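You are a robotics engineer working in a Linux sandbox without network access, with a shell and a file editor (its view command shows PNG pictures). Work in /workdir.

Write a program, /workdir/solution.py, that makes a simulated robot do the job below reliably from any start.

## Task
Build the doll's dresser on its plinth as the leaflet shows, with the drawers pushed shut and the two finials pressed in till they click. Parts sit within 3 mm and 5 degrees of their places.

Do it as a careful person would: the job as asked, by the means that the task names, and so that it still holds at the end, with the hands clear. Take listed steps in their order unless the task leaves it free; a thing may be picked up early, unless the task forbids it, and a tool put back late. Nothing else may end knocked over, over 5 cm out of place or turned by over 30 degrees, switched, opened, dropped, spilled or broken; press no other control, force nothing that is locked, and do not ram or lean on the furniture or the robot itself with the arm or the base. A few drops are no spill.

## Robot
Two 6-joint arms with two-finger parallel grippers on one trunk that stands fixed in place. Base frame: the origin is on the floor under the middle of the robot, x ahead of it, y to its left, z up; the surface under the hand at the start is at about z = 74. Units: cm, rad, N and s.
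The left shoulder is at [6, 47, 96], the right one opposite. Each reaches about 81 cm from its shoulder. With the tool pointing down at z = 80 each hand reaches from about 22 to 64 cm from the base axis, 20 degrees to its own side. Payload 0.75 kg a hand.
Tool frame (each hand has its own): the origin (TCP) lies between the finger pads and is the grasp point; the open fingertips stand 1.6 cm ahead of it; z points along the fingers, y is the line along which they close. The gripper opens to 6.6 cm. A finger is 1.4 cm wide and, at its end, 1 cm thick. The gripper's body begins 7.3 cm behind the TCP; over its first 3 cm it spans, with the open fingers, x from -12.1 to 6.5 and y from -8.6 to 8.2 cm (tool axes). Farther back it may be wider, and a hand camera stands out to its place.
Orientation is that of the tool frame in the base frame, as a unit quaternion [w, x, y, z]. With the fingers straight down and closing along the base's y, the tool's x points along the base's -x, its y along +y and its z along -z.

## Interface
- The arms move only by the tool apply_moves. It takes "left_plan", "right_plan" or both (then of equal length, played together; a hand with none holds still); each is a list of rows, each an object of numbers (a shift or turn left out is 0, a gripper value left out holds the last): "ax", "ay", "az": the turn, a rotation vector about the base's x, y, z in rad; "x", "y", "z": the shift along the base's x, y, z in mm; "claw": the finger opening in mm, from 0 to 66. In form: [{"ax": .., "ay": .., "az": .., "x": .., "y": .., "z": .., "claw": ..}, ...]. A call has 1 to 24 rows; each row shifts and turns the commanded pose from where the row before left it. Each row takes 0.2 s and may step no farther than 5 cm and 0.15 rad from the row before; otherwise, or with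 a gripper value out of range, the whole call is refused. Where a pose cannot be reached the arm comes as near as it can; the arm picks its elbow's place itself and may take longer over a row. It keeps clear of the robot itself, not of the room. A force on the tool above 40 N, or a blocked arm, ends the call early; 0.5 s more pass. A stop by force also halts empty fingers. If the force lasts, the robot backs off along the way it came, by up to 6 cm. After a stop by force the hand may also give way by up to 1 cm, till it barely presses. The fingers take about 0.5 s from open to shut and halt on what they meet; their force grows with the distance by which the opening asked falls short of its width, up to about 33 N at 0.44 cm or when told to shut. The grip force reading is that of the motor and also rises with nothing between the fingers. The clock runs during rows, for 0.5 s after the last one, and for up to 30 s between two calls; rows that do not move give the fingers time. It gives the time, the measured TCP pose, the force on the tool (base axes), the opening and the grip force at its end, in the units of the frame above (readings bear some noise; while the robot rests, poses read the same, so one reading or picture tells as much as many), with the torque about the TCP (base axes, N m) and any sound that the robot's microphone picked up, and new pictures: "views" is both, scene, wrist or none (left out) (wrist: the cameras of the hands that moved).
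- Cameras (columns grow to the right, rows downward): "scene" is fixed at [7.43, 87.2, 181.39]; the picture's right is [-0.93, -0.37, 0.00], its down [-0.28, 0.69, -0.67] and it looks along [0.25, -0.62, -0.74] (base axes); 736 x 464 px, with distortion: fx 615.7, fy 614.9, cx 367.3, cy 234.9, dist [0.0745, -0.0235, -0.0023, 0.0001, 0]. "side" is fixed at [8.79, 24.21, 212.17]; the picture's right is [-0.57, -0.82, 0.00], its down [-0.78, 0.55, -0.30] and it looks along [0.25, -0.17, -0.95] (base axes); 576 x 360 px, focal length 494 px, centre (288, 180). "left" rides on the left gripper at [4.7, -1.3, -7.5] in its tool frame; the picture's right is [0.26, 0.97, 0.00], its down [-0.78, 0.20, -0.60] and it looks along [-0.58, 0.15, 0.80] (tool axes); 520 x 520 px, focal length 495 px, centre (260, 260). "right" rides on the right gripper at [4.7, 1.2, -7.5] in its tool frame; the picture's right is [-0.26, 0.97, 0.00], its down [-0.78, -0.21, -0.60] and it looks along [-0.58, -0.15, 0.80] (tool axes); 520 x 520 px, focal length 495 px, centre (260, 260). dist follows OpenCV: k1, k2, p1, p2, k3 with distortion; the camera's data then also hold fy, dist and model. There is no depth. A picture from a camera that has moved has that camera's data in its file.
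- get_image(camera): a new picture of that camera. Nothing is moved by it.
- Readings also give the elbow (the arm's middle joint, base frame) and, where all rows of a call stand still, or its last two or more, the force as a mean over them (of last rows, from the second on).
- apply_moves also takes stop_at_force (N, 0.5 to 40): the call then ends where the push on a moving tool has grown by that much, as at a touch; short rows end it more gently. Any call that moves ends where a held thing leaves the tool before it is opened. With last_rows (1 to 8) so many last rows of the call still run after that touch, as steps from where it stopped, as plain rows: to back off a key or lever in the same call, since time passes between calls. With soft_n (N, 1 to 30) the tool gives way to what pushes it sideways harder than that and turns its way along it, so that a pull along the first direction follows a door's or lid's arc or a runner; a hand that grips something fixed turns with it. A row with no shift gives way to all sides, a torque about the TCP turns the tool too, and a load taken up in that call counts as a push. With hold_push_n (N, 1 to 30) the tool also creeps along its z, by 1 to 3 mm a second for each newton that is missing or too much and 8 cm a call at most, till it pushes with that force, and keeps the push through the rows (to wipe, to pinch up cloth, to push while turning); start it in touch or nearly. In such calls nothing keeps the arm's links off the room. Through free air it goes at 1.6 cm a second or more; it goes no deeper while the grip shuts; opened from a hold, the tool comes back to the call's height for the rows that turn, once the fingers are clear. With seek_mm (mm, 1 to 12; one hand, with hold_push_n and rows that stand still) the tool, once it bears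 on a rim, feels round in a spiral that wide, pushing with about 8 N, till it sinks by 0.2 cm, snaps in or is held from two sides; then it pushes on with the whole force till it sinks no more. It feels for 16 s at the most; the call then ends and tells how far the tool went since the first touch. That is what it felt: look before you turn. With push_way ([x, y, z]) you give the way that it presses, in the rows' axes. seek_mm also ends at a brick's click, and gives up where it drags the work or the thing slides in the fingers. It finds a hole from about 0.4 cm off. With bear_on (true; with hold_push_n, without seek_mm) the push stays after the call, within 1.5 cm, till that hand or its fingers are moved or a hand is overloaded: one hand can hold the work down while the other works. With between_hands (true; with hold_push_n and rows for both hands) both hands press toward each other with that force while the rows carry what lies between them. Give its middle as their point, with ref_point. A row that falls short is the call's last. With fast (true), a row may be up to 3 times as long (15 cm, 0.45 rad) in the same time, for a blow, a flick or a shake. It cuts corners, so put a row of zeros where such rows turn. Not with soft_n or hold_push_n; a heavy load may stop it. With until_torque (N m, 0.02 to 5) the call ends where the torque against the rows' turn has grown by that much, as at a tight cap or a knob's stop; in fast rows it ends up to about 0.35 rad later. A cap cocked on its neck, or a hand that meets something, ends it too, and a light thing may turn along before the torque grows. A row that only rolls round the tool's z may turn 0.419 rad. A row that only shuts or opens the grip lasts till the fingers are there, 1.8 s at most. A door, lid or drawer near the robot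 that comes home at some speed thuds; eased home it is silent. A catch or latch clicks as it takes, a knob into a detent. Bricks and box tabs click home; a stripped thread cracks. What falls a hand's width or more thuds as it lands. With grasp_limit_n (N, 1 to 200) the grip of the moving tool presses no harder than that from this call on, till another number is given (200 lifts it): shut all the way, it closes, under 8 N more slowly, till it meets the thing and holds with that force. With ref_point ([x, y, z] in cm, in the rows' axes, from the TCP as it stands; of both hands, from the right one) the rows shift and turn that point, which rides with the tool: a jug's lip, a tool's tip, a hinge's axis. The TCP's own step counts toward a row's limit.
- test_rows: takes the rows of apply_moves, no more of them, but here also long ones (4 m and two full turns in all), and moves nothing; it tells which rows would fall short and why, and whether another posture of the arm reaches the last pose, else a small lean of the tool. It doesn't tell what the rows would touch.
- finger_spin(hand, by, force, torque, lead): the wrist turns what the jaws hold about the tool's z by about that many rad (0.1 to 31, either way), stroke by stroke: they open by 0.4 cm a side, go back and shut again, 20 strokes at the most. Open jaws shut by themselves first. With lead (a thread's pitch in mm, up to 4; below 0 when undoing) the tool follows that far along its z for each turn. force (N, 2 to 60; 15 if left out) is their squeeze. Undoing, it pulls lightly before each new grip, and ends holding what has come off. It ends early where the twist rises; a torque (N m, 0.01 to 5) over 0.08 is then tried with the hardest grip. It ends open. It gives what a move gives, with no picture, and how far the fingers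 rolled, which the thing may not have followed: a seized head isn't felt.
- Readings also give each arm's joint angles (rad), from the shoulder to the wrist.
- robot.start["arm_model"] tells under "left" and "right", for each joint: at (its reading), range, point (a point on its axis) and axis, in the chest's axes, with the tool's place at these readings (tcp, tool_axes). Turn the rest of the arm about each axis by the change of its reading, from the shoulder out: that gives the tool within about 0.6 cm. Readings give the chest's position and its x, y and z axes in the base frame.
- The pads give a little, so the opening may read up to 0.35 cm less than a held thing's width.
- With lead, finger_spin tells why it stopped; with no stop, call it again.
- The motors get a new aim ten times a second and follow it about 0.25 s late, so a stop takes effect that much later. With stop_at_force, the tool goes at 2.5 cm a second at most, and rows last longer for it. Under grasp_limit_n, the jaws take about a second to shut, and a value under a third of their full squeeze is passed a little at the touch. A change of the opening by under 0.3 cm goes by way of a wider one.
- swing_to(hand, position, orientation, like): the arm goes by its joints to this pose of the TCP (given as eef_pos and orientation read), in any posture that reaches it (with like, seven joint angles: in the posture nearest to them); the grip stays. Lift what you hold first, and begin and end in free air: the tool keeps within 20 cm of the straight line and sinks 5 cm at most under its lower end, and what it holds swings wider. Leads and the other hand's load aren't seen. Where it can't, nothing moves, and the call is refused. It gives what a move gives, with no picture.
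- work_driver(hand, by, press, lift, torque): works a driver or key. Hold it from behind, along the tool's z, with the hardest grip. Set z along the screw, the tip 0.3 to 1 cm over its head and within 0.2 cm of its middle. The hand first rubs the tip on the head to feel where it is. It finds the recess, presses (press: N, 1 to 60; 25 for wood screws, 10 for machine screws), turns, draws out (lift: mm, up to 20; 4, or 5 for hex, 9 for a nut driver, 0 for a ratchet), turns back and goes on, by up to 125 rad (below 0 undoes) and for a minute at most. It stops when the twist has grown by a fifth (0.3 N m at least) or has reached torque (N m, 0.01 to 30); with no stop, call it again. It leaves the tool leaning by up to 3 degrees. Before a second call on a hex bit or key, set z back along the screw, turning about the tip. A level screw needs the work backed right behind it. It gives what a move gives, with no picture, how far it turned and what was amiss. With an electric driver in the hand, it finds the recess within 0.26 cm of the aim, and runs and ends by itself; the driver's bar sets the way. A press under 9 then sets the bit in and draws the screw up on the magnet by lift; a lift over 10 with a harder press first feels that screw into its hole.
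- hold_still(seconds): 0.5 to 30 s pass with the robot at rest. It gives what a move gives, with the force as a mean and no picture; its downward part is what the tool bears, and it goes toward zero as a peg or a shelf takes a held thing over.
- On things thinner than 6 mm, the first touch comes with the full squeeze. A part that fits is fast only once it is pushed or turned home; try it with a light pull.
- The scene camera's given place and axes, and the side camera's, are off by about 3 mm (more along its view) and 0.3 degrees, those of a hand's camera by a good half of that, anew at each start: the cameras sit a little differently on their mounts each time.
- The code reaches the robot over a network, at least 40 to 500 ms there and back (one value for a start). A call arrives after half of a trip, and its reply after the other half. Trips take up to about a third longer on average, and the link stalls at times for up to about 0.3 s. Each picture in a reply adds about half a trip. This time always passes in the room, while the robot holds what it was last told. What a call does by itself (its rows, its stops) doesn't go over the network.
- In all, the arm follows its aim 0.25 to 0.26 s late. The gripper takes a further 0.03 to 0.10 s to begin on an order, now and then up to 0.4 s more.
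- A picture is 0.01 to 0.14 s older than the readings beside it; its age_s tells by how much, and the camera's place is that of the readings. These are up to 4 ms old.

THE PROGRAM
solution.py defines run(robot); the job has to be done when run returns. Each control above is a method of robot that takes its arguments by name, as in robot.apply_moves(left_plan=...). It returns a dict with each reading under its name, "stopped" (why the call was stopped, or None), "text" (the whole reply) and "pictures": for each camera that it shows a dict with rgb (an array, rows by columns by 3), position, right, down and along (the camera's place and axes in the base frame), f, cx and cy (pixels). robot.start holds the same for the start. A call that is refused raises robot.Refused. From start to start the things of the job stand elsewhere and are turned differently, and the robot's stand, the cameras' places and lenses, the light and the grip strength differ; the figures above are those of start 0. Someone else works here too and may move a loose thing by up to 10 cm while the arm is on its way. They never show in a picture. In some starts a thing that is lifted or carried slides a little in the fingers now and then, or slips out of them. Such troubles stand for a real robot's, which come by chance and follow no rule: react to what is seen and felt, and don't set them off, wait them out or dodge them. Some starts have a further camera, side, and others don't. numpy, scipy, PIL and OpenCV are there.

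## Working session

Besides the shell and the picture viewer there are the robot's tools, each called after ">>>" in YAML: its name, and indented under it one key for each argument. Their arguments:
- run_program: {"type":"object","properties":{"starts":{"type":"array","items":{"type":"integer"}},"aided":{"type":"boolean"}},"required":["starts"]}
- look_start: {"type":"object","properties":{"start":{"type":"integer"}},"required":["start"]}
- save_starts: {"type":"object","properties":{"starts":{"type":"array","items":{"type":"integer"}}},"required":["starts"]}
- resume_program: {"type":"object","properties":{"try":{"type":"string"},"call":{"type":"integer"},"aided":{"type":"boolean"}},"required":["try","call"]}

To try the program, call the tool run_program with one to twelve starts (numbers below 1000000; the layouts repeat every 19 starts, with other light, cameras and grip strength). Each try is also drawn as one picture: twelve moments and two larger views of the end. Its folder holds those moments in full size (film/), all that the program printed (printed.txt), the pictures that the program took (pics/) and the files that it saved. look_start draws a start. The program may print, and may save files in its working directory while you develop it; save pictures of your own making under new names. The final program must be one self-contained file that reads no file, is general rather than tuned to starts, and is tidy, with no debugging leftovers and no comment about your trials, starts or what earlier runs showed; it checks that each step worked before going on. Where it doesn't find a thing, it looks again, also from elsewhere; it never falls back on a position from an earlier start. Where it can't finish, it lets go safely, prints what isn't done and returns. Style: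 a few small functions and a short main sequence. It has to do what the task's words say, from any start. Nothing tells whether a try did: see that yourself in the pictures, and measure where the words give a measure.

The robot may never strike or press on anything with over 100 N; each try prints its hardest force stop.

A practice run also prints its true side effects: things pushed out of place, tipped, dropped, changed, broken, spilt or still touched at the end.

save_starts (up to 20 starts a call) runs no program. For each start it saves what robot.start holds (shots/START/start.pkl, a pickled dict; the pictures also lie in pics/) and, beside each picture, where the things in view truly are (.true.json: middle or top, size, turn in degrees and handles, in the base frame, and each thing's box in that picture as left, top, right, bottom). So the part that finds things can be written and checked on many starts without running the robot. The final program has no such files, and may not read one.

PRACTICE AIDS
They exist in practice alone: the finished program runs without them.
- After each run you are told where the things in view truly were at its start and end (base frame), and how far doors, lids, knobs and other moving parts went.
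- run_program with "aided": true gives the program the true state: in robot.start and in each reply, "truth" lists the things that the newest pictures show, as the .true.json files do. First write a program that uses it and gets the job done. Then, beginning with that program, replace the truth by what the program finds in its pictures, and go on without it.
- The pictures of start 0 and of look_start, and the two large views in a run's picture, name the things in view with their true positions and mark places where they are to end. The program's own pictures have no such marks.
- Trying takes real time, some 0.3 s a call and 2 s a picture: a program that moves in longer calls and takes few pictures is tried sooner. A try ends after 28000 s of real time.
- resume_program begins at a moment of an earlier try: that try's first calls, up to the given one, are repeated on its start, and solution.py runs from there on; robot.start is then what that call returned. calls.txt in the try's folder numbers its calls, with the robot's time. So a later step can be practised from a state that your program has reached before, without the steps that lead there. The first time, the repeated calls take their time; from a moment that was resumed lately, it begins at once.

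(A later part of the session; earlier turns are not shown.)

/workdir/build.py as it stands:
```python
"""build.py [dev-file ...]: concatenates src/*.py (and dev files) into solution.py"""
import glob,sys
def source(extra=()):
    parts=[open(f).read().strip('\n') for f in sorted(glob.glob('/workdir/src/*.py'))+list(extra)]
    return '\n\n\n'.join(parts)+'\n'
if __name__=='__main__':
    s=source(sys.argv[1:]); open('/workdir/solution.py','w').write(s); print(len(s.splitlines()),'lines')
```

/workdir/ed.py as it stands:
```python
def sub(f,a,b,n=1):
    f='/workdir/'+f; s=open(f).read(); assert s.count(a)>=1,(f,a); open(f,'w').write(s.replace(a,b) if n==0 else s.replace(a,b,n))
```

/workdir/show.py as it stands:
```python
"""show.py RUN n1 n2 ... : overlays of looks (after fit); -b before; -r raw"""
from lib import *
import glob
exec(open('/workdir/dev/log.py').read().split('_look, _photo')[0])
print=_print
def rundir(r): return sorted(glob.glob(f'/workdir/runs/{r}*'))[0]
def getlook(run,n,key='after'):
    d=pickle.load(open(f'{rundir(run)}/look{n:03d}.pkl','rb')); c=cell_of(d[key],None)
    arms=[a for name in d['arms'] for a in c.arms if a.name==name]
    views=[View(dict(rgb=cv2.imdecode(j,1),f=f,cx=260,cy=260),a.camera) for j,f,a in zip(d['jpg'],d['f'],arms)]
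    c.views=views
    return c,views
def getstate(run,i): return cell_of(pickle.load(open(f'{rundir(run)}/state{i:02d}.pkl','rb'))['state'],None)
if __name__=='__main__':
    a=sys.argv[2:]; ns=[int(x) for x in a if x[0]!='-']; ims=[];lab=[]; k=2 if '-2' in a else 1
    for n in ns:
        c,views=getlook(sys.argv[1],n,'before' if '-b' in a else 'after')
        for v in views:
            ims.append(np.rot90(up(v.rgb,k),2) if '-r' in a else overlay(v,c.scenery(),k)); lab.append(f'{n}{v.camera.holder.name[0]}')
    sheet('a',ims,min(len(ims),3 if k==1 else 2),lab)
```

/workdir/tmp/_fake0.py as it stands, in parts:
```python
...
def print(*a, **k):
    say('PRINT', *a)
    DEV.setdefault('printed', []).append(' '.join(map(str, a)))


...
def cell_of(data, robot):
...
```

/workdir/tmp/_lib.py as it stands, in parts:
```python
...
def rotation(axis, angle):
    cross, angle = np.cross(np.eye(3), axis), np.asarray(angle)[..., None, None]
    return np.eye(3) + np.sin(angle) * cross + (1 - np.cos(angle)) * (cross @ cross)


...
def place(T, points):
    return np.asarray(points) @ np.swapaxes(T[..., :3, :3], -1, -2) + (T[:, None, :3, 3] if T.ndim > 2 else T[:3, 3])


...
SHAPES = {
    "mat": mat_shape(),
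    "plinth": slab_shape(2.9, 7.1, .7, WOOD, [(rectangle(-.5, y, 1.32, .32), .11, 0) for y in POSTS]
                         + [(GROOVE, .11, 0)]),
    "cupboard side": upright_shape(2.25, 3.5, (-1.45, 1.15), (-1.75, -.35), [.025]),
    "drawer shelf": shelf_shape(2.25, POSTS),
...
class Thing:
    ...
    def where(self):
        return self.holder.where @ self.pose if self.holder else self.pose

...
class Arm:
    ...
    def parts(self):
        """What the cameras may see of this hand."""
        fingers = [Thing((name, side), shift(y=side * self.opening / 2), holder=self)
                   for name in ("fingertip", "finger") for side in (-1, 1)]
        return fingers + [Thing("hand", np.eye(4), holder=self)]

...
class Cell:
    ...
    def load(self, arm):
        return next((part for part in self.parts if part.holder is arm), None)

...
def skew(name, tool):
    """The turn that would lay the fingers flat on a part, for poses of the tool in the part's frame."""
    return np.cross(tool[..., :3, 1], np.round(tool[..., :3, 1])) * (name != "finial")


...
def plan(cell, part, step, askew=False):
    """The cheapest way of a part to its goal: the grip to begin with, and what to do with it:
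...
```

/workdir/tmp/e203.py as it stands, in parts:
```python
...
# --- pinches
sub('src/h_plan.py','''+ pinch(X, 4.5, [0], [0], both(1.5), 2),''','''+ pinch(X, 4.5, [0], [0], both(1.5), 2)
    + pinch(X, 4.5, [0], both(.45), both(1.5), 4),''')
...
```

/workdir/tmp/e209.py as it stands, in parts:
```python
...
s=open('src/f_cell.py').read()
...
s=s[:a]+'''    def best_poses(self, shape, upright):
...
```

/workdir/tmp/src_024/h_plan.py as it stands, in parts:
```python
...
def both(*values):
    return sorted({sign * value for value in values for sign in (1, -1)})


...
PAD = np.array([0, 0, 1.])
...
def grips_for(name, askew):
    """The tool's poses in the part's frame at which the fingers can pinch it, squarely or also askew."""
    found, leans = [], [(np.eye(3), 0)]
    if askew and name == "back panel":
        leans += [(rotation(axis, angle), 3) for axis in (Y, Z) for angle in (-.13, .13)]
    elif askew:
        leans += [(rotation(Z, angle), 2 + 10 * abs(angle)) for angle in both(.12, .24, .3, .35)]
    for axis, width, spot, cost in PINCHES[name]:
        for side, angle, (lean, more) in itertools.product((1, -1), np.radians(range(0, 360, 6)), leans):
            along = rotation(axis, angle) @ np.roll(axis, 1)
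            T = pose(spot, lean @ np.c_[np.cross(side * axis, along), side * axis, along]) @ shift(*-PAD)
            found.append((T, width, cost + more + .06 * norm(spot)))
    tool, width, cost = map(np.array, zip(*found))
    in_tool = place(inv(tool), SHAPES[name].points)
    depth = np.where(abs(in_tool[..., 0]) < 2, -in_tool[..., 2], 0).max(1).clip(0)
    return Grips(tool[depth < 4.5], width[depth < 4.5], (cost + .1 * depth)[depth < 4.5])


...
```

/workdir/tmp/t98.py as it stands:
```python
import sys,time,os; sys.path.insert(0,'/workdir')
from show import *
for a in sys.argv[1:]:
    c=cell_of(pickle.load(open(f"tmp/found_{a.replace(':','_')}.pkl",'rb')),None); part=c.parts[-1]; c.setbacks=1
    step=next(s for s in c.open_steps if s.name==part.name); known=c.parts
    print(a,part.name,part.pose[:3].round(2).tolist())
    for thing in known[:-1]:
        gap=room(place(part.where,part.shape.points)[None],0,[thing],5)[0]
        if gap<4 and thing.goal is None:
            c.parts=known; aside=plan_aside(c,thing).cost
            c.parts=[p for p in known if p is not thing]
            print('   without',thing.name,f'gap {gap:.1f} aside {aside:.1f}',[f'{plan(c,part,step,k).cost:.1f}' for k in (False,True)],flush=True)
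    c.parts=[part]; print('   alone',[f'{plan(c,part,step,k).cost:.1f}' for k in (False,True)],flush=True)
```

```bash
cd /workdir; export OMP_NUM_THREADS=1 OPENBLAS_NUM_THREADS=1; python3 -c "
from PIL import Image
im=Image.open('runs/024_start100/film/11_1538s.png'); print(im.size)
"; grep -n "plate shelf" runs/024_start100/log.txt | head -40 | cut -c1-200
```

```text
(640, 400)
432:[434 1059s] === STEP 12 plate shelf
433:[434 1059s] take plate shelf at [-17.5 -18.2   1.1] right w2.4 at [ 0.  -4.8  0. ] z[ 0.    0.1  -0.99] cam[ 0.  -1.  -0.1]
435:[437 1071s]      plate shelf 245/248 at [-17.55 -18.2    1.1 ] [ 0.  -0.  -0.1] changed -0.5 -0.0 -0.0|+0.0 -0.0 -0.1 true-est +0.5 +0.0 +0.0 yaw 0 tilt 0
447:[448 1099s]      search ['plate shelf'] -> ['plate shelf [-15.17 -12.89   0.77] [ 2. 22. -9.] true-est +0.7 -0.1 -0.7 yaw -9 tilt 23'] clues []
448:[448 1099s] take plate shelf at [ 0.91 21.51  1.1 ] left w2.4 at [0.  4.8 0. ] z[ 0.   -0.31 -0.95] cam[ 0.  -1.   0.3]
450:[451 1121s]      plate shelf 150/151 at [ 0.9  21.52  1.1 ] [-0.1 -0.  -0. ] changed -0.2 +0.1 -0.0|-0.2 +0.2 +0.0 true-est +0.0 -0.2 +0.0 yaw 0 tilt 0
456:[461 1158s]      plate shelf 106/109 at [-14.49  -5.21  10.08] [-10.2  33.5  89.2] changed -1.6 -0.2 +1.5|+0.1 -2.6 -0.2 true-est -0.1 -0.9 -0.8 yaw 87 tilt 32
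457:[461 1158s] take plate shelf at [-14.49  -5.21  10.08] right w0.6 at [-0.9  0.   0. ] z[1. 0. 0.] cam[0. 1. 0.]
459:[464 1164s]      plate shelf 263/267 at [-14.47  -5.39  10.06] [-8.7 34.  88.6] changed -0.0 +0.0 +0.8|+0.7 -1.3 +0.4 true-est -0.3 -0.1 -0.6 yaw 87 tilt 32
464:[470 1178s] fit_in plate shelf to [ 0.8   0.   12.15]
466:[478 1213s]      plate shelf 134/172 togo 3.36 off -32.8 -0.0 -1.9|-1.0 -0.5 +1.3 changed -1.4 +0.2 +1.8|-0.4 +0.4 -0.0 true-est -0.2 +3.0 +3.4 yaw 1 tilt 0
471:[482 1221s]      plate shelf 131/164 togo 2.28 off -20.7 +4.1 +4.5|+0.7 -0.6 +0.0 changed +1.6 -0.1 +0.1|-0.1 +0.1 +0.2 true-est +0.7 +0.9 +0.0 yaw 0 tilt 1
480:[485 1229s]      plate shelf 143/167 togo 3.13 off -30.3 +0.6 -0.1|+0.7 +0.2 -0.2 changed +1.2 -0.1 +0.4|+0.0 +0.3 +0.2 true-est +0.3 -0.6 -0.4 yaw 0 tilt 1
488:[492 1244s]      plate shelf 114/141 togo 1.82 off -18.7 +0.3 +0.8|+0.0 +0.1 +0.2 changed -0.4 +0.0 -0.1|-0.1 +0.2 -0.1 true-est +0.7 -0.3 -0.3 yaw 0 tilt 1
494:[497 1259s]      plate shelf 122/129 togo 0.73 off -7.6 -1.2 +0.3|+0.2 +0.1 -0.1 changed -0.1 -0.0 +0.1|-0.2 -0.1 +0.0 true-est +0.6 +0.2 -0.8 yaw 0 tilt 1
502:[502 1266s]      plate shelf 163/174 togo 0.74 off -7.8 -0.1 -0.3|+0.0 -0.0 +0.0 changed -0.3 +1.1 -0.6|-0.2 -0.1 +0.2 true-est -0.2 +0.1 -0.2 yaw 0 tilt 0
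503:[502 1266s] press plate shelf 0.0
505:[506 1272s]      plate shelf 284/308 togo 0.74 off -7.8 +0.0 -0.4|+0.0 -0.5 +0.1 changed -0.0 +0.1 -0.1|+0.0 -0.5 +0.0 true-est -0.2 -0.0 -0.1 yaw 0 tilt 0
512:[513 1284s]      plate shelf 190/218 togo -0.00 off -0.4 +0.0 -0.4|+0.1 +0.0 +0.1 changed -0.4 +0.0 -0.4|+0.1 +0.0 +0.1 true-est +0.4 -0.0 -0.1 yaw 0 tilt 0
513:[513 1284s] === STEP 13 plate shelf
514:[513 1284s] PRINT Trying again: the plate shelf cannot be brought to its place as it lies.
516:[513 1284s] PRINT Trying again: the plate shelf cannot be brought to its place as it lies.
518:[518 1337s] PRINT Trying again: the plate shelf cannot be brought to its place as it lies.
520:[520 1370s] PRINT Trying again: the plate shelf cannot be brought to its place as it lies.
522:[522 1403s] PRINT Trying again: the plate shelf cannot be brought to its place as it lies.
524:[524 1436s] PRINT Trying again: the plate shelf cannot be brought to its place as it lies.
526:[526 1469s] PRINT Trying again: the plate shelf cannot be brought to its place as it lies.
528:[528 1502s] PRINT Trying again: the plate shelf cannot be brought to its place as it lies.
531:[532 1538s] PRINT Not done: plate shelf, cornice, finial, finial.
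```

View /workdir/runs/024_start100/film/11_1538s.png

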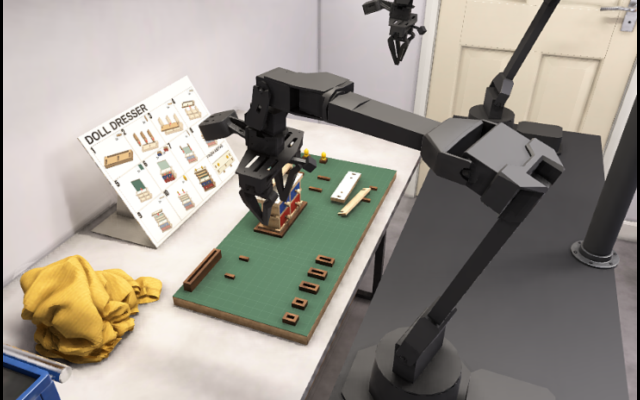

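```bash
cd /workdir; export OMP_NUM_THREADS=1 OPENBLAS_NUM_THREADS=1; ls tmp/found_*; cat > tmp/t116.py <<'E'
import sys,time,os,glob; sys.path.insert(0,'/workdir')
from show import *
for f in sorted(glob.glob('tmp/found_*.pkl'))[int(sys.argv[1])::2]:
    c=cell_of(pickle.load(open(f,'rb')),None); c.setbacks=1
    part=c.parts[-1]
    try: step=next(s for s in c.open_steps if s.name==part.name)
    except StopIteration: print(f,'no step'); continue
    t=time.time(); txt=''
    for askew in (False,True):
        p=plan(c,part,step,askew); txt+=f' plan {p.cost:.1f} {type(p.then).__name__}'
        if np.isfinite(p.cost): txt+=f" {p.leg.arm.name} w{p.leg.width} z{(part.where@p.leg.tool)[:3,2].round(2)} skew {skew(part.name,p.leg.tool).round(2)}"; break
    print(f[10:-4],part.name,part.where[:3,3].round(1),'up',part.where[2,:3].round(2),f'{time.time()-t:.0f}s',txt,flush=True)
E
(python3 tmp/t116.py 0 > tmp/o0.txt & python3 tmp/t116.py 1 > tmp/o1.txt; wait); cat tmp/o0.txt tmp/o1.txt | sort; cat lib.py | head -20
```

```text
tmp/found_100_13.pkl
tmp/found_76_26.pkl
tmp/found_76_50.pkl
tmp/found_77_24.pkl
tmp/found_77_91.pkl
tmp/found_78_115.pkl
tmp/found_78_27.pkl
tmp/found_79_20.pkl
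tmp/found_79_69.pkl
tmp/found_81_119.pkl
tmp/found_81_19.pkl
tmp/found_83_41.pkl
tmp/found_84_12.pkl
tmp/found_84_41.pkl
tmp/found_84_50.pkl
tmp/found_85_172.pkl
tmp/found_86_28.pkl
tmp/found_86_63.pkl
tmp/found_91_13.pkl
tmp/found_91_84.pkl
tmp/found_94_50.pkl
100_13 plate shelf [-15.2 -12.9   0.8] up [-0.37 -0.    0.93] 62s  plan inf NoneType plan inf NoneType
76_26 drawer shelf [ -0.5 -17.1   0.9] up [-0.24  0.01  0.97] 16s  plan inf NoneType plan inf NoneType
76_50 blue drawer [-6.3 -3.1  2.5] up [ 0.74 -0.01  0.67] 5s  plan 5.0 NoneType left w5.5 z[ 0.87 -0.02 -0.5 ] skew [0. 0. 0.]
77_24 rack side [-12.6  24.9   4.9] up [-0.01 -0.    1.  ] 1s  plan 1.2 NoneType left w0.6 z[ 0.58 -0.   -0.81] skew [0. 0. 0.]
77_91 rack side [ -1.3 -10.2   4.9] up [-0.   -0.01  1.  ] 1s  plan 1.2 NoneType left w0.6 z[ 0.74  0.01 -0.67] skew [0. 0. 0.]
78_115 cornice [-11.5 -16.    1.1] up [0.02 0.08 1.  ] 1s  plan 1.6 NoneType right w3.7 z[-0.01  0.72 -0.69] skew [0. 0. 0.]
78_27 rack side [ 0.3 -1.1 10.1] up [ 0.1  -0.99  0.04] 13s  plan 19.0 Leg left w2.4 z[ 0.11 -0.27 -0.96] skew [0. 0. 0.]
79_20 drawer shelf [ -7.4 -13.4   1.4] up [-0.52  0.    0.86] 14s  plan inf NoneType plan inf NoneType
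79_69 blue drawer [-6.2 -3.2  2.2] up [ 0.63 -0.    0.77] 4s  plan 4.4 Berth left w5.5 z[ 0.26  0.   -0.96] skew [0. 0. 0.]
81_119 cupboard side [-4.5 -5.1  2.5] up [-0.38  0.93 -0.  ] 7s  plan 17.0 Leg right w4.5 z[-0.27  0.33 -0.91] skew [0. 0. 0.]
81_19 cupboard side [-16.3  19.8   4.4] up [-0.01 -0.63  0.78] 6s  plan 10.3 Leg left w4.5 z[-0.01  0.46 -0.89] skew [0. 0. 0.]
83_41 drawer shelf [-3.8 22.9  3.4] up [0.01 0.   1.  ] 1s  plan 1.1 NoneType left w4.5 z[ 0.   -0.5  -0.87] skew [0. 0. 0.]
84_12 cupboard side [-16.3  11.8   4.6] up [0.   0.16 0.99] 1s  plan 1.0 NoneType left w0.6 z[ 0.67  0.12 -0.73] skew [0. 0. 0.]
84_41 cupboard side [-15.8  10.9   1.3] up [-0.04  0.97 -0.23] 3s  plan 5.4 NoneType left w4.5 z[ 0.08  0.6  -0.8 ] skew [0. 0. 0.]
84_50 cupboard side [-18.5   7.8   0.9] up [ 0.14  0.99 -0.09] 6s  plan 10.1 Leg left w4.5 z[-0.04  0.41 -0.91] skew [0. 0. 0.]
85_172 plate shelf [-19.7 -14.2   0.7] up [ 0.49 -0.    0.87] 55s  plan inf NoneType plan 18.6 Leg right w2.4 z[ 0.14  0.78 -0.61] skew [ 0.    0.   -0.24]
86_28 rack side [-1.3  0.   9.7] up [ 0.01  1.   -0.01] 13s  plan 9.0 Leg left w2.4 z[-0.01 -0.1  -1.  ] skew [0. 0. 0.]
86_63 plate shelf [-14.  -16.4   0.3] up [-0.01  0.    1.  ] 56s  plan inf NoneType plan inf NoneType
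91_13 cupboard side [-12.7   9.    4.4] up [ 0. -0.  1.] 1s  plan 0.5 NoneType left w0.6 z[ 0.67  0.02 -0.74] skew [0. 0. 0.]
91_84 cupboard side [-6.8 19.5  2.3] up [-1. -0. -0.] 1s  plan 6.9 NoneType left w0.6 z[-0.5  -0.05 -0.87] skew [0. 0. 0.]
94_50 finial [ -3.7 -26.6   0.8] up [ 0.39 -0.92  0.01] 184s  plan inf NoneType plan 18.2 NoneType right w1.4 z[ 0.09  0.   -1.  ] skew [ 0.  0. -0.]
import build as _b
open('/workdir/tmp/_lib.py','w').write(_b.source())
exec(compile(_b.source(),'/workdir/tmp/_lib.py','exec'))
from tools import load,truth,save,sheet,hcat,up
import pickle,time,sys
np.set_printoptions(linewidth=200,suppress=True,precision=2)
OFF={0:(0,0),8:(0,0),11:(0,0),1:(-5,0),3:(0,5),15:(0,5),17:(0,5),4:(-5,10),6:(5,10),7:(0,-5),16:(0,-5),18:(5,0)}
def origin(s):
    o=OFF.get(s%19,(-5,-5)); return np.array([54+o[0],7.5+o[1],76.5])
class Fake:
    class Refused(Exception): pass
    def __init__(s,start): s.start=start
def overlay(view,things,k=2,rot=True):
    e=visible_edges(view,things); t,w=match(view,things,e,3); at=view.project(edge_points(things,e))
    im=cv2.resize(view.rgb,None,fx=k,fy=k,interpolation=cv2.INTER_CUBIC)
    for u,o,w in zip(at,norm(t-at,axis=1),w):
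        cv2.circle(im,tuple(np.round(((u+.5)*k-.5)*8).astype(int).tolist()),8 if k>1 else 5,(0,255,255) if o<1 and w>.05 else (255,0,255),-1,cv2.LINE_AA,3)
    h=cv2.resize(draw(view,things).hidden.astype(np.uint8),None,fx=k,fy=k,interpolation=cv2.INTER_NEAREST)
    cv2.drawContours(im,cv2.findContours(h,cv2.RETR_LIST,cv2.CHAIN_APPROX_NONE)[0],-1,(255,128,0),1)
    return np.rot90(im,2) if rot else im
```

```bash
cd /workdir; export OMP_NUM_THREADS=1 OPENBLAS_NUM_THREADS=1; cat > tmp/e216.py <<'E'
from ed import sub
sub('src/h_plan.py','''        leans += [(rotation(Z, angle), 2 + 10 * abs(angle)) for angle in both(.12, .24, .3, .35)]
''','''        lengthwise = np.eye(3)[(SHAPES[name].high - SHAPES[name].low).argmax()]
        leans += [(rotation(lengthwise, angle), 2 + 10 * abs(angle)) for angle in both(.12, .24, .3, .35)]
''')
E
PYTHONPATH=. python3 tmp/e216.py; cat > tmp/t117.py <<'E'
import sys,time,os,glob; sys.path.insert(0,'/workdir')
from show import *
for a in sys.argv[1:]:
    c=cell_of(pickle.load(open(f'tmp/found_{a}.pkl','rb')),None); c.setbacks=1
    part=c.parts[-1]
    step=next(s for s in c.open_steps if s.name==part.name)
    t=time.time(); txt=''
    for askew in (True,):
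        p=plan(c,part,step,askew); txt+=f' plan {p.cost:.1f} {type(p.then).__name__}'
        if np.isfinite(p.cost): txt+=f" {p.leg.arm.name} w{p.leg.width} z{(part.where@p.leg.tool)[:3,2].round(2)} skew {skew(part.name,p.leg.tool).round(2)} at {place(p.leg.tool,PAD).round(2)}"; break
    print(a,part.name,part.where[:3,3].round(1),'up',part.where[2,:3].round(2),f'{time.time()-t:.0f}s',txt,flush=True)
E
(python3 tmp/t117.py 100_13 76_26 85_172 > tmp/o0.txt & python3 tmp/t117.py 79_20 86_63 > tmp/o1.txt; python3 tmp/t98.py 86:63 >> tmp/o1.txt; wait); cat tmp/o0.txt tmp/o1.txt
```

```text
100_13 plate shelf [-15.2 -12.9   0.8] up [-0.37 -0.    0.93] 57s  plan 11.4 Leg right w2.4 z[-0.01  0.11 -0.99] skew [0.   0.34 0.  ] at [ 0.  -4.8  0. ]
76_26 drawer shelf [ -0.5 -17.1   0.9] up [-0.24  0.01  0.97] 21s  plan inf NoneType
85_172 plate shelf [-19.7 -14.2   0.7] up [ 0.49 -0.    0.87] 59s  plan 10.5 Leg right w2.4 z[ 0.21  0.2  -0.96] skew [ 0.  -0.3  0. ] at [ 0.  -4.8  0. ]
79_20 drawer shelf [ -7.4 -13.4   1.4] up [-0.52  0.    0.86] 18s  plan 16.7 Leg right w4.5 z[-0.33  0.69 -0.64] skew [0.   0.24 0.  ] at [ 0.   -3.1   0.45]
86_63 plate shelf [-14.  -16.4   0.3] up [-0.01  0.    1.  ] 49s  plan inf NoneType
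86:63 plate shelf [[-1.0, -0.01, -0.01, -14.04], [0.01, -1.0, 0.0, -16.41], [-0.01, 0.0, 1.0, 0.33]]
   without cornice gap 0.2 aside inf ['7.5', '7.5']
   alone ['7.7', '7.6']
```

```bash
cd /workdir; cat src/f_cell.py; cat dev/drop.py dev/cap.py
```

```text
# ---------------------------------------------------------------- finding things

HEEL = np.array([1.9, 0, 1.4])
RESTS = [turn(X, a) for a in (0, 180, 90, -90)] + [turn(Y, a) for a in (90, -90)]


def resting_poses(shape, yaw_step):
    """The ways in which a part can lie on the mat, at the origin."""
    for rest in RESTS[-1:] if shape.is_round else RESTS:
        corners = place(rest, shape.starts)
        height = -corners[:, 2].min()
        foot = np.ptp(corners[corners[:, 2] < .05 - height], axis=0)
        if foot[:2].max() > height and (foot[:2].min() > height or np.ptp(corners[:, 2]) < 1.5):
            yield from (shift(z=height) @ turn(Z, yaw) @ rest for yaw in range(0, 360, yaw_step))


def on_mat(point, margin=0):
    return (abs(point[..., :2] - (-6, 0)) < np.add((15, 34), margin)).all()


def edge_gaps(rgb, usable):
    """For 16 bearings, how far each pixel is from an edge of the picture that has this bearing."""
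    logs = 100 * np.log(cv2.GaussianBlur(np.float32(rgb), (0, 0), .8) + 25)
    dx, dy = cv2.Sobel(logs, -1, 1, 0), cv2.Sobel(logs, -1, 0, 1)
    edges = (cv2.Canny(np.int16(dx), np.int16(dy), 25, 50, L2gradient=True) > 0) & usable
    doubled = np.arctan2(2 * (dx * dy).sum(2), (dx * dx - dy * dy).sum(2))
    return np.array([cv2.distanceTransform(np.uint8(~edges | (np.cos(doubled - k * np.pi / 8) < .85)), cv2.DIST_L2, 3)
                     for k in range(16)])


class Misfit:
    """The colours and edges in a view that the known things do not explain."""

    def __init__(self, view, things):
        drawing = draw(view, things)
        self.view, self.near, self.usable = view, drawing.near, (drawing.face > 0) & ~drawing.hidden
        self.actual, expected = tint(cv2.blur(view.rgb, (2, 2))), tint(drawing.colours)[drawing.face]
        names = np.array([str(thing.name) for thing in things])[drawing.owners]
        mat, table, leaflet = [self.usable & (names == name)[drawing.face] for name in ("mat", "table", "leaflet")]
        for ground in [ground for ground in (mat, table, leaflet) if ground.sum() > 8000]:
            expected[ground] += np.median((self.actual - expected)[ground], axis=0).clip(-.25, .25)
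        self.error = np.where(self.usable, np.minimum(np.square(self.actual - expected).sum(2), .25), 0)
        self.gaps = edge_gaps(view.rgb, self.usable)
        known = edge_gaps(np.nan_to_num(drawing.colours, nan=150)[drawing.face], self.usable) * ~leaflet
        self.news = np.clip(known / 3 - .5, .15, 1)

    def sight(self, local):
        """The rows and columns of points before the camera, and whether no known thing hides them."""
        at = self.view.pixels(np.maximum(local, np.float32((-np.inf, -np.inf, 1)))) + .5
        x, y = np.moveaxis(at.clip(0, self.view.size - 1).astype(int), -1, 0)
        inside = (at > 0).all(-1) & (at < self.view.size).all(-1) & (local[..., 2] > 5)
        return y, x, inside & self.usable[y, x] & (self.near[y, x] * (local[..., 2] - .3) < 1)

    def suspicion(self, points):
        """How likely it is that these points belong to an unknown thing."""
        y, x, shown = self.sight(place(inv(self.view.camera.where), points))
        edges = cv2.blur(np.float32(((self.gaps == 0) & (self.news == 1)).any(0)), (15, 15))
        return .002 + shown * np.square(4 * cv2.blur(self.error, (9, 9)) + 2 * edges)[y, x]

    def explained(self, on_faces, on_edges, poses, slack):
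        """How much a part would explain in each of the poses; its edges may lie off by slack pixels."""
        M, f = inv(self.view.camera.where) @ poses, self.view.f
        (points, areas, colours), (marks, normals, stretches), turns = on_faces, on_edges, pose(axes=M[:, :3, :3])
        local = place(M, points)
        y, x, shown = self.sight(local)
        pixels = np.maximum(-(place(turns, areas) * local).sum(2), 0) / np.maximum(local[..., 2], 1) ** 3 * f * f
        by_colour = self.error[y, x] - np.minimum(np.square(self.actual[y, x] - tint(colours)).sum(2) / 2, .25)
        total = (by_colour * pixels * shown).sum(1) / 4
        local, way = place(M, marks), place(turns, stretches)
        y, x, shown = self.sight(local)
        depth = np.maximum(local[..., 2:], 1)
        way = (way[..., :2] - local[..., :2] * way[..., 2:] / depth) / depth * f
        bearing = np.round(np.arctan2(way[..., 0], -way[..., 1]) * 16 / np.pi).astype(int) % 16
        by_edge = np.maximum(1 - self.gaps[bearing, y, x] / slack, 0) * self.news[bearing, y, x] - .2
        return total + 1.5 * (by_edge * norm(way, axis=2) * shown * ((place(turns, normals) * local).sum(2) < 0)).sum(1)


class Hunt:
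    """Seeks, among all the poses in which a part can have come to rest, those that best explain some views."""
    GRID = np.moveaxis(np.mgrid[-27:11:.5, -44:44:.5, -2.5:22:.5], 0, -1)

    def __init__(self, cell):
        self.misfits = [Misfit(view, cell.scenery() + cell.keep_off[1:]) for view in cell.views]
        points = self.GRID.reshape(-1, 3)
        self.free = room(points[:, None], 0, cell.obstacles(), 6).reshape(self.GRID.shape[:3])
        suspicion = np.prod([misfit.suspicion(points) for misfit in self.misfits], 0)
        self.spots = points[lots(suspicion * (self.free.ravel() > 0) * (6 - self.free.ravel()), 16000)]

    def merits(self, shape, poses, count=400, slack=4):
        """What each pose explains, less for sticking in known things and for hovering."""
        on_faces, on_edges = shape.on_faces(count), shape.on_edges(count)
        cells = (place(poses, np.vstack([on_faces[0][::2], on_edges[0][::2]])) - self.GRID[0, 0, 0]) * 2 + .5
        gaps = self.free[tuple(np.moveaxis(cells.clip(0, np.subtract(self.free.shape, 1)).astype(int), -1, 0))]
        explained = sum(misfit.explained(on_faces, on_edges, poses, slack) for misfit in self.misfits)
        return np.maximum(explained, 0) * np.exp(-4 * np.maximum(-gaps, 0).mean(1) - .3 * np.maximum(gaps.min(1) - .3, 0))

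    def best_poses(self, shape, upright):
        """The three best of many random poses, after each has been bettered by ever smaller random steps."""
        def allowed(T):
            T = T.reshape(-1, 4, 4)
            return pose(T[:, :3, 3] * (1, 1, 0) - shape.low * Z, rotation(Z, np.arctan2(T[:, 1, 0], T[:, 0, 0]))) if upright else T

        count, rounds = len(self.spots), 8 if upright else 16
        poses = turn(Z, dice.uniform(0, 360, count)) @ dice.choice(RESTS[:1] * 2 + RESTS, count)
        poses[::2, :3, :3] = Rotation.random(count // 2, random_state=dice).as_matrix()
        poses = allowed(pose(self.spots) @ poses @ pose(-.7 * dice.choice(shape.points, count)))
        merits = self.merits(shape, poses, 60, 20)
        for kept, size in zip(np.geomspace(20 * rounds, 20, rounds).astype(int), np.geomspace(.8, .06, rounds)):
            poses = poses[np.argsort(-merits)[:kept]]
            steps = dice.normal(0, size, (26 * kept, 6)) * (1, 1, 1, .25, .25, .25) * (dice.random((26 * kept, 6)) < .6)
            poses = allowed(np.hstack([poses[:, None] @ shape.flips, moved(poses.repeat(26, 0), steps).reshape(kept, 26, 4, 4)]))
            merits = self.merits(shape, poses, int(80 / size ** .5), 3 + 15 * size).reshape(kept, 30)
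            poses, merits = poses[30 * np.arange(kept) + merits.argmax(1)], merits.max(1)
        best = []
        for T in poses[np.argsort(-merits)]:
            if all(abs(step_to(T @ flip, other) * (1, 1, 1, 5, 5, 5)).max() > .7 for other in best for flip in shape.flips):
                best.append(T)
        return best[:3]

    def borne_out(self, part):
        return self.merits(part.shape, part.pose[None]) > part.edges_in_view * (.3 if part.shape.is_round else 2)


def find_kit(picture):
    """The kit's frame in the robot's, from the green mat and what is fixed on it, or None."""
    given, height = camera_pose(picture), 76.5
    view = View(picture, Thing("camera", given))
    grid = np.moveaxis(np.mgrid[0:110:.5, -80:80:.5, height:height + 1][..., 0], 0, -1)
    from_above = cv2.remap(view.rgb, np.float32(view.project(grid)), None, cv2.INTER_LINEAR)
    redness, yellowness = np.moveaxis(tint(from_above), -1, 0)
    green = np.float32((redness < -.12) & (yellowness > -.12) & (from_above[..., 1] > 35))
    outline, options = np.moveaxis(np.mgrid[-42:42:.5, -42:42:.5, 0:1][..., 0], 0, -1), []
    for yaw in range(-45, 46):
        beyond = (abs(place(shift(6) @ turn(Z, -yaw), outline.reshape(-1, 3))[:, :2]) - (15, 34)).max(1)
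        fits = cv2.matchTemplate(green, np.float32((beyond < 0) - 1. * ((beyond > 0) & (beyond < 3))).reshape(168, 168), cv2.TM_CCORR)
        options.append((fits.max(), yaw, *np.unravel_index(fits.argmax(), fits.shape)))
    _, yaw, row, column = max(options)
    view.camera.expect(inv(shift(*grid[row + 84, column + 84]) @ turn(Z, yaw)) @ given, spread(2, 2, 2, .01, .01, .03))
    things = [Thing(name, np.eye(4)) for name in ("mat", "table")] + [Thing(name, shift(*at)) for name, *at in HOLDERS]
    _, in_view, found = fit([view], things, [view.camera], ((8, 6), (4, 3), (3,)))
    kit = given @ inv(view.camera.pose)
    if found > .4 * in_view:
        return pose(kit[:3, 3], rotation(Z, np.arctan2(kit[1, 0], kit[0, 0])))


class Cell:
    """The arms and all that is known to be around them."""

    def __init__(self, robot, kit):
        self.robot, self.setbacks, self.views, self.clues = robot, 0, [], []
        self.arms = left, right = [Arm(robot, name, kit) for name in ("left", "right")]
        left.other, right.other = right, left
        self.fixtures = [Thing(name, np.eye(4)) for name in ("mat", "table")]
        self.keep_off = [Thing("platform", inv(kit)), Thing("leaflet", shift(11, 0, -1.8) @ turn(Y, 30))]
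        self.parts = [Thing(name, shift(*at), IN_HOLDER) for name, *at in HOLDERS]
        self.parts[0].goal, self.parts[0].doubt = self.parts[0].pose, IN_PLACE

    @property
    def lost(self):
        return sorted(KIT - collections.Counter(part.name for part in self.parts))

    @property
    def held(self):
        return [part for part in self.parts if part.holder]

    @property
    def open_steps(self):
        return [step for step in STEPS if not self.built(step)]

    def built(self, step):
        return next((part for part in self.parts if np.array_equal(part.goal, step.goal)), None)

    def load(self, arm):
        return next((part for part in self.parts if part.holder is arm), None)

    def scenery(self, but=None):
        return self.fixtures + [part for part in self.parts if part is not but] + [p for arm in self.arms for p in arm.parts()]

    def obstacles(self, but=None):
        return self.fixtures + self.keep_off + [part for part in self.parts if part is not but and not part.holder]

    def photo(self, arm):
        return View(self.robot.get_image(camera=arm.name)["pictures"][arm.name], arm.camera)

    def look(self, *arms):
        """Corrects the arms and the parts by new pictures of these arms' cameras."""
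        self.study([self.photo(arm) for arm in arms])

    def study(self, views):
        self.views, loaded_last = views, sorted(views, key=lambda view: bool(self.load(view.camera.holder)))
        for count, view in enumerate(loaded_last):
            self.align(view, loaded_last[:count] if self.load(view.camera.holder) else [])
        for arm, doubt in zip(self.arms, fit(views, self.scenery(), self.arms + self.parts, together=self.sway()).doubts):
            arm.home, arm.doubt = arm.error, doubt + .02 * DRIFT
        for view in views:
            self.tell_colours(view)

    def sway(self):
        """The likely step of the arms and the parts when a held part, if it is in touch, tips the dresser back."""
        standing = [part for part in self.parts if part.goal is not None and part.name != "plinth"]
        touched = any(room(place(part.where, part.shape.points)[None], 0, standing) < .25 for part in self.held)
        steps = [np.r_[np.cross(Y, part.home[:3, 3] - HEEL), Y] * (part in standing) for part in self.parts]
        return .03 * touched * np.concatenate([np.zeros(18), *steps])

    def align(self, view, onlookers):
        """Lays the drawing on a picture by the arm that took it, and on those that show what this arm holds;
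        from several beginnings if it fits poorly."""
        arm, things, options = view.camera.holder, self.scenery(), []
        steps = [rough_aim(view, things, arm), np.zeros(9), *dice.multivariate_normal(np.zeros(9), 1.5 * arm.doubt, 10)]
        for error in arm.error + np.array(steps):
            arm.nudge(error - arm.error)
            _, in_view, found = fit([view, *onlookers], things, [arm], ((14, 8), (4, 3)))
            options.append((2.5 * found - in_view - 2 * arm.from_home() @ inv(arm.doubt) @ arm.from_home(), arm.error))
            if found > .65 * in_view:
                break
        arm.nudge(max(options, key=lambda option: option[0])[1] - arm.error)

    def tell_colours(self, view):
        """Names each loose drawer by the colour that its front has shown so far."""
        things, (redness, yellowness) = self.scenery(), np.moveaxis(tint(view.rgb), -1, 0)
        drawing, votes = draw(view, things), np.int8(redness > .55) - (yellowness < -.3)
        for index, part in enumerate(things):
            if part.name in DRAWERS and part.goal is None and part.seen:
                front = np.flatnonzero(drawing.owners == index)[:6]
                part.redness += votes[np.isin(drawing.face, front) & ~drawing.hidden].sum()
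                part.name = DRAWERS[int(part.redness < 0)] if abs(part.redness) > 20 else part.name

    def calibrate(self, view):
        """Finds how a hand's camera sits on its mount, by the fingertips in its picture."""
        camera, fingers, options = view.camera, view.camera.holder.parts(), []
        fingers[0].doubt = fingers[1].doubt = IN_PLACE
        for x, y in itertools.product((0, -.25, .25), repeat=2):
            camera.pose = camera.home @ shift(x, y)
            doubts, in_view, found = fit([view], fingers, [camera])
            options.append((3 * found - in_view, camera.pose, doubts[0]))
        _, camera.pose, camera.doubt = max(options, key=lambda option: option[0])

    def fitting(self, views, candidates, but=None):
        """Lays the edges of candidates for a part on the pictures', and sorts them, the best first."""
        for part in candidates:
            fit(views, self.scenery(but) + [part], [part], ((10, 6), (4, 3)))
        return sorted(candidates, key=lambda part: -part.merit)

    def finds(self, hunt, names, upright):
        """Parts of these kinds that the last pictures seem to show, the best first."""
        poses = [(name, T @ flip) for name in sorted(names) for T in hunt.best_poses(SHAPES[name], upright) for flip in SHAPES[name].flips]
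        candidates = [Thing(name, T, ON_MAT if upright else ASTRAY) for name, T in poses
                      if T[2, 2] > 0 or not (upright or "shelf" in name)]
        return [part for part in self.fitting(self.views, candidates) if part.clearly_seen and hunt.borne_out(part)]

    def search(self):
        """Looks in the last pictures for the lost parts: first for drawers that stand on the mat, then for anything
        that has fallen anyhow. That takes two pictures; what needs a closer look is noted as a clue."""
        while self.lost:
            hunt, names = Hunt(self), set(self.lost)
            found = (self.finds(hunt, names & set(DRAWERS), True) or self.finds(hunt, names, False))[:1]
            if not found or found[0].doubt is ASTRAY and len(self.views) < 2:
                self.clues += [part.pose[:3, 3] for part in found]
                return
            found[0].expect(found[0].pose, ON_MAT)
            self.parts += found
            for view in self.views:
                self.tell_colours(view)

    def forget(self, parts):
        self.parts = [part for part in self.parts if part not in parts]
        self.clues += [part.where[:3, 3] * (1, 1, .6) for part in parts]

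    def seek(self, parts):
        """Takes parts for lost, and looks for them in the last pictures."""
        self.forget(parts)
        if parts:
            self.search()
ATTEMPTS = 5
CAP = 1500
_pick_up, _follow3, _advance3 = pick_up, Arm.follow, advance
ALL = list(STEPS)


def number(step):
    return [s is step for s in ALL].index(True)


def pick_up(cell, part, leg, berth):
    k = number(DEV['step'])
    if k in DEV['drops'] and part.name == DEV['step'].name:
        DEV['drop'] = part, part.where[:3, 3], DEV['luck'].uniform(1.5, 3) if part.name == 'back panel' else DEV['luck'].uniform(2, 7), k
    return _pick_up(cell, part, leg, berth)


def follow(arm, path, force=None, opening=None):
    if DEV.get('drop') and DEV['drop'][0].holder is arm:
        part, start, far, k = DEV['drop']
        gone = norm((arm.tool(np.array(path)) @ part.pose)[:, :3, 3] - start, axis=1) > far
        if gone.any():
            DEV['drop'] = None
            DEV['drops'].remove(k)
            _follow3(arm, path[:gone.argmax() + 1], force, opening)
            say('DROP', part.name, part.where[:3, 3] - start)
            arm.send([arm.at_ease()], min(part.width + 1.6, OPEN), wait=4)
            arm.grip(0)
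            raise arm.snag('stopped: injected drop')
    return _follow3(arm, path, force, opening)


Arm.follow = follow


def advance(cell):
    if DEV['t'] > CAP: raise SystemError('time cap')
    return _advance3(cell)


def dev_run(robot):
    DEV['luck'] = luck = np.random.default_rng(int(abs(sum(robot.start['left_joint angles']) * 1e3 + sum(robot.start['right_eef_pos']) * 1e4)))
    kinds = [(range(6), range(6)), ((0, 2, 4, 10, 11, 12, 13, 14), (10, 11, 12, 13, 14)), ((0, 2, 4, 10, 11, 14, 15, 16), (4, 14, 15, 16)),
             ((0, 1, 2, 3, 6, 7, 8, 9), (3, 6, 7, 8, 9))]
    steps, drops = kinds[KIND if 'KIND' in globals() else luck.choice(4, p=(.32, .28, .25, .15))]
    STEPS[:], DEV['drops'] = [ALL[k] for k in steps], list(drops)
    say('DROPS', DEV['drops'])
    cell = set_up(robot)
    while cell.open_steps:
        build(cell)
        if cell.open_steps:
            print('SKIP', cell.open_steps[0].name)
            stand_clear(cell)
            step = cell.open_steps[0]
            STEPS[:], cell.setbacks = [s for s in STEPS if s is not step], 0
            for name in cell.lost: KIT[name] = sum(p.name == name for p in cell.parts)
    print('end')
_advance4 = advance


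def advance(cell):
    if DEV['t'] > 2800: raise SystemError('time cap')
    return _advance4(cell)
```

```bash
cd /workdir; cat dev/log.py
```

```text
import pickle, time, traceback, zlib, base64
np.set_printoptions(linewidth=220, suppress=True, precision=2)
DEV = dict(calls=0, looks=0, t=0, moves=[], truth=[])


class Spy:
    def __init__(self, robot):
        self.r, self.start, self.Refused = robot, robot.start, robot.Refused

    def __getattr__(self, name):
        if name.startswith('__') or name == 'r': raise AttributeError(name)
        def call(**k):
            reply = getattr(self.r, name)(**k)
            DEV['calls'] += 1
            DEV['t'] = reply.get('t', DEV['t'])
            if reply.get('truth'): DEV['truth'] = reply['truth']
            DEV['reply'] = reply
            if True:
                extra = [l for l in reply['text'].splitlines() if (name != 'get_image' or 'heard' in l) and not l.startswith(('left_', 'right_', 'chest', 't:', 'stops so far')) and 'joints allow' not in l]
                if extra or reply['stopped']: say('   !!', name, reply['stopped'], extra, {k: v for k, v in reply.items() if 'force' in k or 'sound' in k} if reply['stopped'] else '')
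            return reply
        return call


LOG = []


def say(*a):
    line = ' '.join(map(str, (f"[{DEV['calls']} {DEV['t']:.0f}s]", *a)))
    LOG.append(line)
    with open('log.txt', 'a') as f: f.write(line + '\n')


_print = print
def print(*a, **k):
    say('PRINT', *a)
    DEV.setdefault('printed', []).append(' '.join(map(str, a)))


def fmt(v):
    v = np.asarray(v)
    return ' '.join(f'{x * 10:+.1f}' for x in v[:3]) + ('|' + ' '.join(f'{np.degrees(x):+.1f}' for x in v[3:]) if len(v) > 3 else '')


def state_of(cell):
    robot = cell.robot
    cell.robot = None
    for a in cell.arms: a.robot = None
    ids = {id(b): i for i, b in enumerate(cell.arms)}
    def thing(t): return {k: (ids[id(v)] if k == 'holder' and v is not None else v) for k, v in t.__dict__.items()}
    out = {k: ([thing(t) for t in v] if k in ('parts', 'fixtures', 'keep_off') else v) for k, v in cell.__dict__.items() if k not in ('arms', 'views')}
    out['arms'] = [{k: (thing(v) if k == 'camera' else v) for k, v in a.__dict__.items() if k != 'other'} for a in cell.arms]
    out = pickle.dumps(out)
    cell.robot = robot
    for a in cell.arms: a.robot = robot
    return out


def cell_of(data, robot):
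    d = pickle.loads(data)
    cell = Cell.__new__(Cell)
    arms = [Arm.__new__(Arm) for _ in range(2)]
    def thing(k):
        t = Thing(k['name'], k['pose']); t.__dict__.update(k)
        if t.holder is not None: t.holder = arms[t.holder]
        for D in (ON_MAT, IN_PLACE, WOBBLY, IN_HOLDER, LET_GO, GRIPPED, ASKEW, ASTRAY):
            if t.doubt is not None and np.array_equal(D, t.doubt): t.doubt = D
        return t
    for a, k in zip(arms, d['arms']):
        a.snags = []; a.__dict__.update(k); a.camera = thing(k['camera']); a.robot = robot
    cell.__dict__.update({k: ([thing(t) for t in v] if k in ('parts', 'fixtures', 'keep_off') else v) for k, v in d.items()})
    arms[0].other, arms[1].other = arms[::-1]
    cell.arms, cell.robot, cell.setbacks, cell.views, cell.clues = arms, robot, d.get('setbacks', 0), [], d.get('clues', [])
    return cell


def true_pose(cell, part):
    names = {'worktop': 'dresser worktop', 'red drawer': 'red doll drawer', 'blue drawer': 'blue doll drawer'}
    c = [t for t in DEV['truth'] if t['name'] == names.get(part.name, part.name)]
    if not c: return ''
    kit = cell.arms[0].kit[:3, 3]
    o = np.array([54 + 5 * round((kit[0] - 54) / 5), 7.5 + 5 * round((kit[1] - 7.5) / 5), 76.5])
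    t = min(c, key=lambda t: norm(np.array(t['centre']) - o - part.where[:3, 3]))
    return f" true-est {fmt(np.array(t['centre']) - o - part.where[:3, 3])} yaw {t['yaw'] + 90:.0f} tilt {t['tilt']}"


_look, _photo, _send, _follow = Cell.look, Cell.photo, Arm.send, Arm.follow


def look(cell, *arms):
    before, tools, poses = state_of(cell), [a.where for a in arms], {id(p): p.pose for p in cell.parts}
    t0 = time.process_time()
    _look(cell, *arms)
    views = cell.views
    DEV['looks'] += 1
    pickle.dump(dict(truth=DEV['truth'], calls=DEV['calls'], before=before, after=state_of(cell), arms=[a.name for a in arms], f=[v.f for v in views],
                     jpg=[cv2.imencode('.jpg', v.rgb, [cv2.IMWRITE_JPEG_QUALITY, 95, cv2.IMWRITE_JPEG_SAMPLING_FACTOR, cv2.IMWRITE_JPEG_SAMPLING_FACTOR_444])[1] for v in views]), open(f"look{DEV['looks']:03d}.pkl", 'wb'))
    everything = cell.parts + cell.fixtures
    say(f" look{DEV['looks']}", *[f'{a.name[0]} {fmt(step_to(T, a.where))}' for a, T in zip(arms, tools)],
        f"all {sum(p.edges_found for p in everything):.0f}/{sum(p.edges_in_view for p in everything):.0f}",
        *[f'MISSED {p.name} {p.edges_found:.0f}/{p.edges_in_view:.0f}' for p in cell.parts if p.missed])
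    p = DEV.get('part')
    if p in cell.parts:
        step = DEV.get('step')
        togo = f" togo {still_to_go(cell, p, step):.2f} off {fmt(step_to(step.goal, p.where))}" if step and mates(cell, step) and norm(p.where[:3, 3] - step.goal[:3, 3]) < step.gates[0] + 2 else f" at {p.where[:3, 3]} {np.degrees(step_to(np.eye(4), p.where)[3:]).round(1)}"
        say(f"     {p.name} {p.edges_found:.0f}/{p.edges_in_view:.0f}{togo} changed {fmt(step_to(poses[id(p)], p.pose))}" + true_pose(cell, p))
        for m in cell.parts:
            if m.goal is not None and norm(m.from_home() * (1, 1, 1, 6, 6, 6)) > .17: say(f"        mate {m.name} {m.goal[:3, 3]} {m.edges_found:.0f}/{m.edges_in_view:.0f} off {fmt(m.from_home())}" + true_pose(cell, m))
    DEV['moves'].append(('look', [(a.name, a.reading, a.error, a.doubt) for a in arms]))


def follow(arm, path, force=None, opening=None, **k):
    start, trim = arm.angles, arm.trim
    _follow(arm, path, force, opening, **k)
    reply = DEV['reply']
    DEV['moves'].append(('move', arm.name, start, np.array(path), arm.order, arm.reading, arm.error, force, trim, DEV.get('phase'), reply[arm.name + '_ft_force']))
    if DEV.get('loud', 1) and DEV.get('phase') != 'travel':
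        say(f"       {arm.name[0]} move {fmt(step_to(arm.tool(start), arm.tool(path[-1]))[:3])} miss {fmt(step_to(arm.tool(path[-1]), arm.where))} F {reply[arm.name + '_ft_force']} open {arm.opening}/{reply[arm.name + '_grip_force']}", '' if force is None or not force.any() else f'push {norm(force)}')
    return reply


Cell.look, Arm.follow = look, follow


def traced(name, show=lambda *a, **k: ''):
    inner = globals()[name]
    def outer(*a, **k):
        phase, DEV['phase'] = DEV.get('phase'), name
        for x in a:
            if isinstance(x, Thing): DEV['part'] = x
        if show: say(name, show(*a, **k))
        try:
            return inner(*a, **k)
        except Mishap as e:
            say('   MISHAP in', name, e)
            raise
        finally:
            DEV['phase'] = phase
    globals()[name] = outer


def leg_text(leg):
    return f"{leg.arm.name} w{leg.width} at {place(leg.tool, PAD).round(1)} z{leg.tool[:3, 2].round(2)} cam{leg.tool[:3, 0].round(1)}"


traced('travel', None)
traced('take', lambda c, p, l, *_: f'{p.name} at {p.where[:3, 3]} {leg_text(l)}')
traced('fit_in', lambda c, p, s: f'{p.name} to {s.goal[:3, 3]}')
traced('hand_over')
traced('lay_down', lambda c, p, b, **k: f'{b.pose[:3, 3]} {b.pose[:3, :3].round(1).tolist()}')
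traced('let_go')
traced('pass_gate', lambda c, p, s, g: f'{g}')
traced('put_aside')
traced('look_down_on', lambda c, x, y: f'{x} {y}')
traced('press', lambda c, p, s, f: f'{p.name} {f}')
traced('seat')
traced('recover')
traced('inspect')
traced('view_closely', lambda c, p, b=0: f'{np.round(p, 1)} {b}')
traced('study_hold')
traced('stand_clear')
_advance, _refind, _search = advance, refind, Cell.search


def advance(cell):
    step = cell.open_steps[0]
    index = [s is step for s in STEPS].index(True)
    if index != DEV.get('index'):
        pickle.dump(dict(state=state_of(cell), calls=DEV['calls'], index=index), open(f'state{index:02d}.pkl', 'wb'))
        say(f'=== STEP {index} {step.name}')
    DEV['step'], DEV['index'] = step, index
    try:
        return _advance(cell)
    finally:
        pickle.dump(DEV['moves'], open('moves.pkl', 'wb'))


def refind(cell, part, guesses, **k):
    before = part.pose, part.edges_found, part.edges_in_view
    seen = _refind(cell, part, guesses, **k)
    if part.pose is not before[0]: say(f'     REFOUND {part.name} {before[1]:.0f}/{before[2]:.0f} -> {part.edges_found:.0f}/{part.edges_in_view:.0f} by {fmt(step_to(before[0], part.pose))}' + true_pose(cell, part))
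    return seen


def search(cell):
    lost, old = cell.lost, list(cell.parts)
    _search(cell)
    if lost: say('     search', lost, '->', [f'{p.name} {p.where[:3, 3]} {np.degrees(step_to(np.eye(4), p.where)[3:]).round()}{true_pose(cell, p)}' for p in cell.parts if p not in old], 'clues', np.round(cell.clues, 1).tolist())


Cell.search = search
_run = run


def run(robot):
    t0 = time.time()
    try:
        globals().get('dev_run', _run)(Spy(robot))
    except Exception:
        print(traceback.format_exc()[-900:])
    pickle.dump(DEV['moves'], open('moves.pkl', 'wb'))
    say('real', round(time.time() - t0), 'cpu', round(time.process_time()))
    _print(LOG[-1], 'step', DEV.get('index'), '|', ' | '.join(DEV.get('printed', []))[-500:])
```

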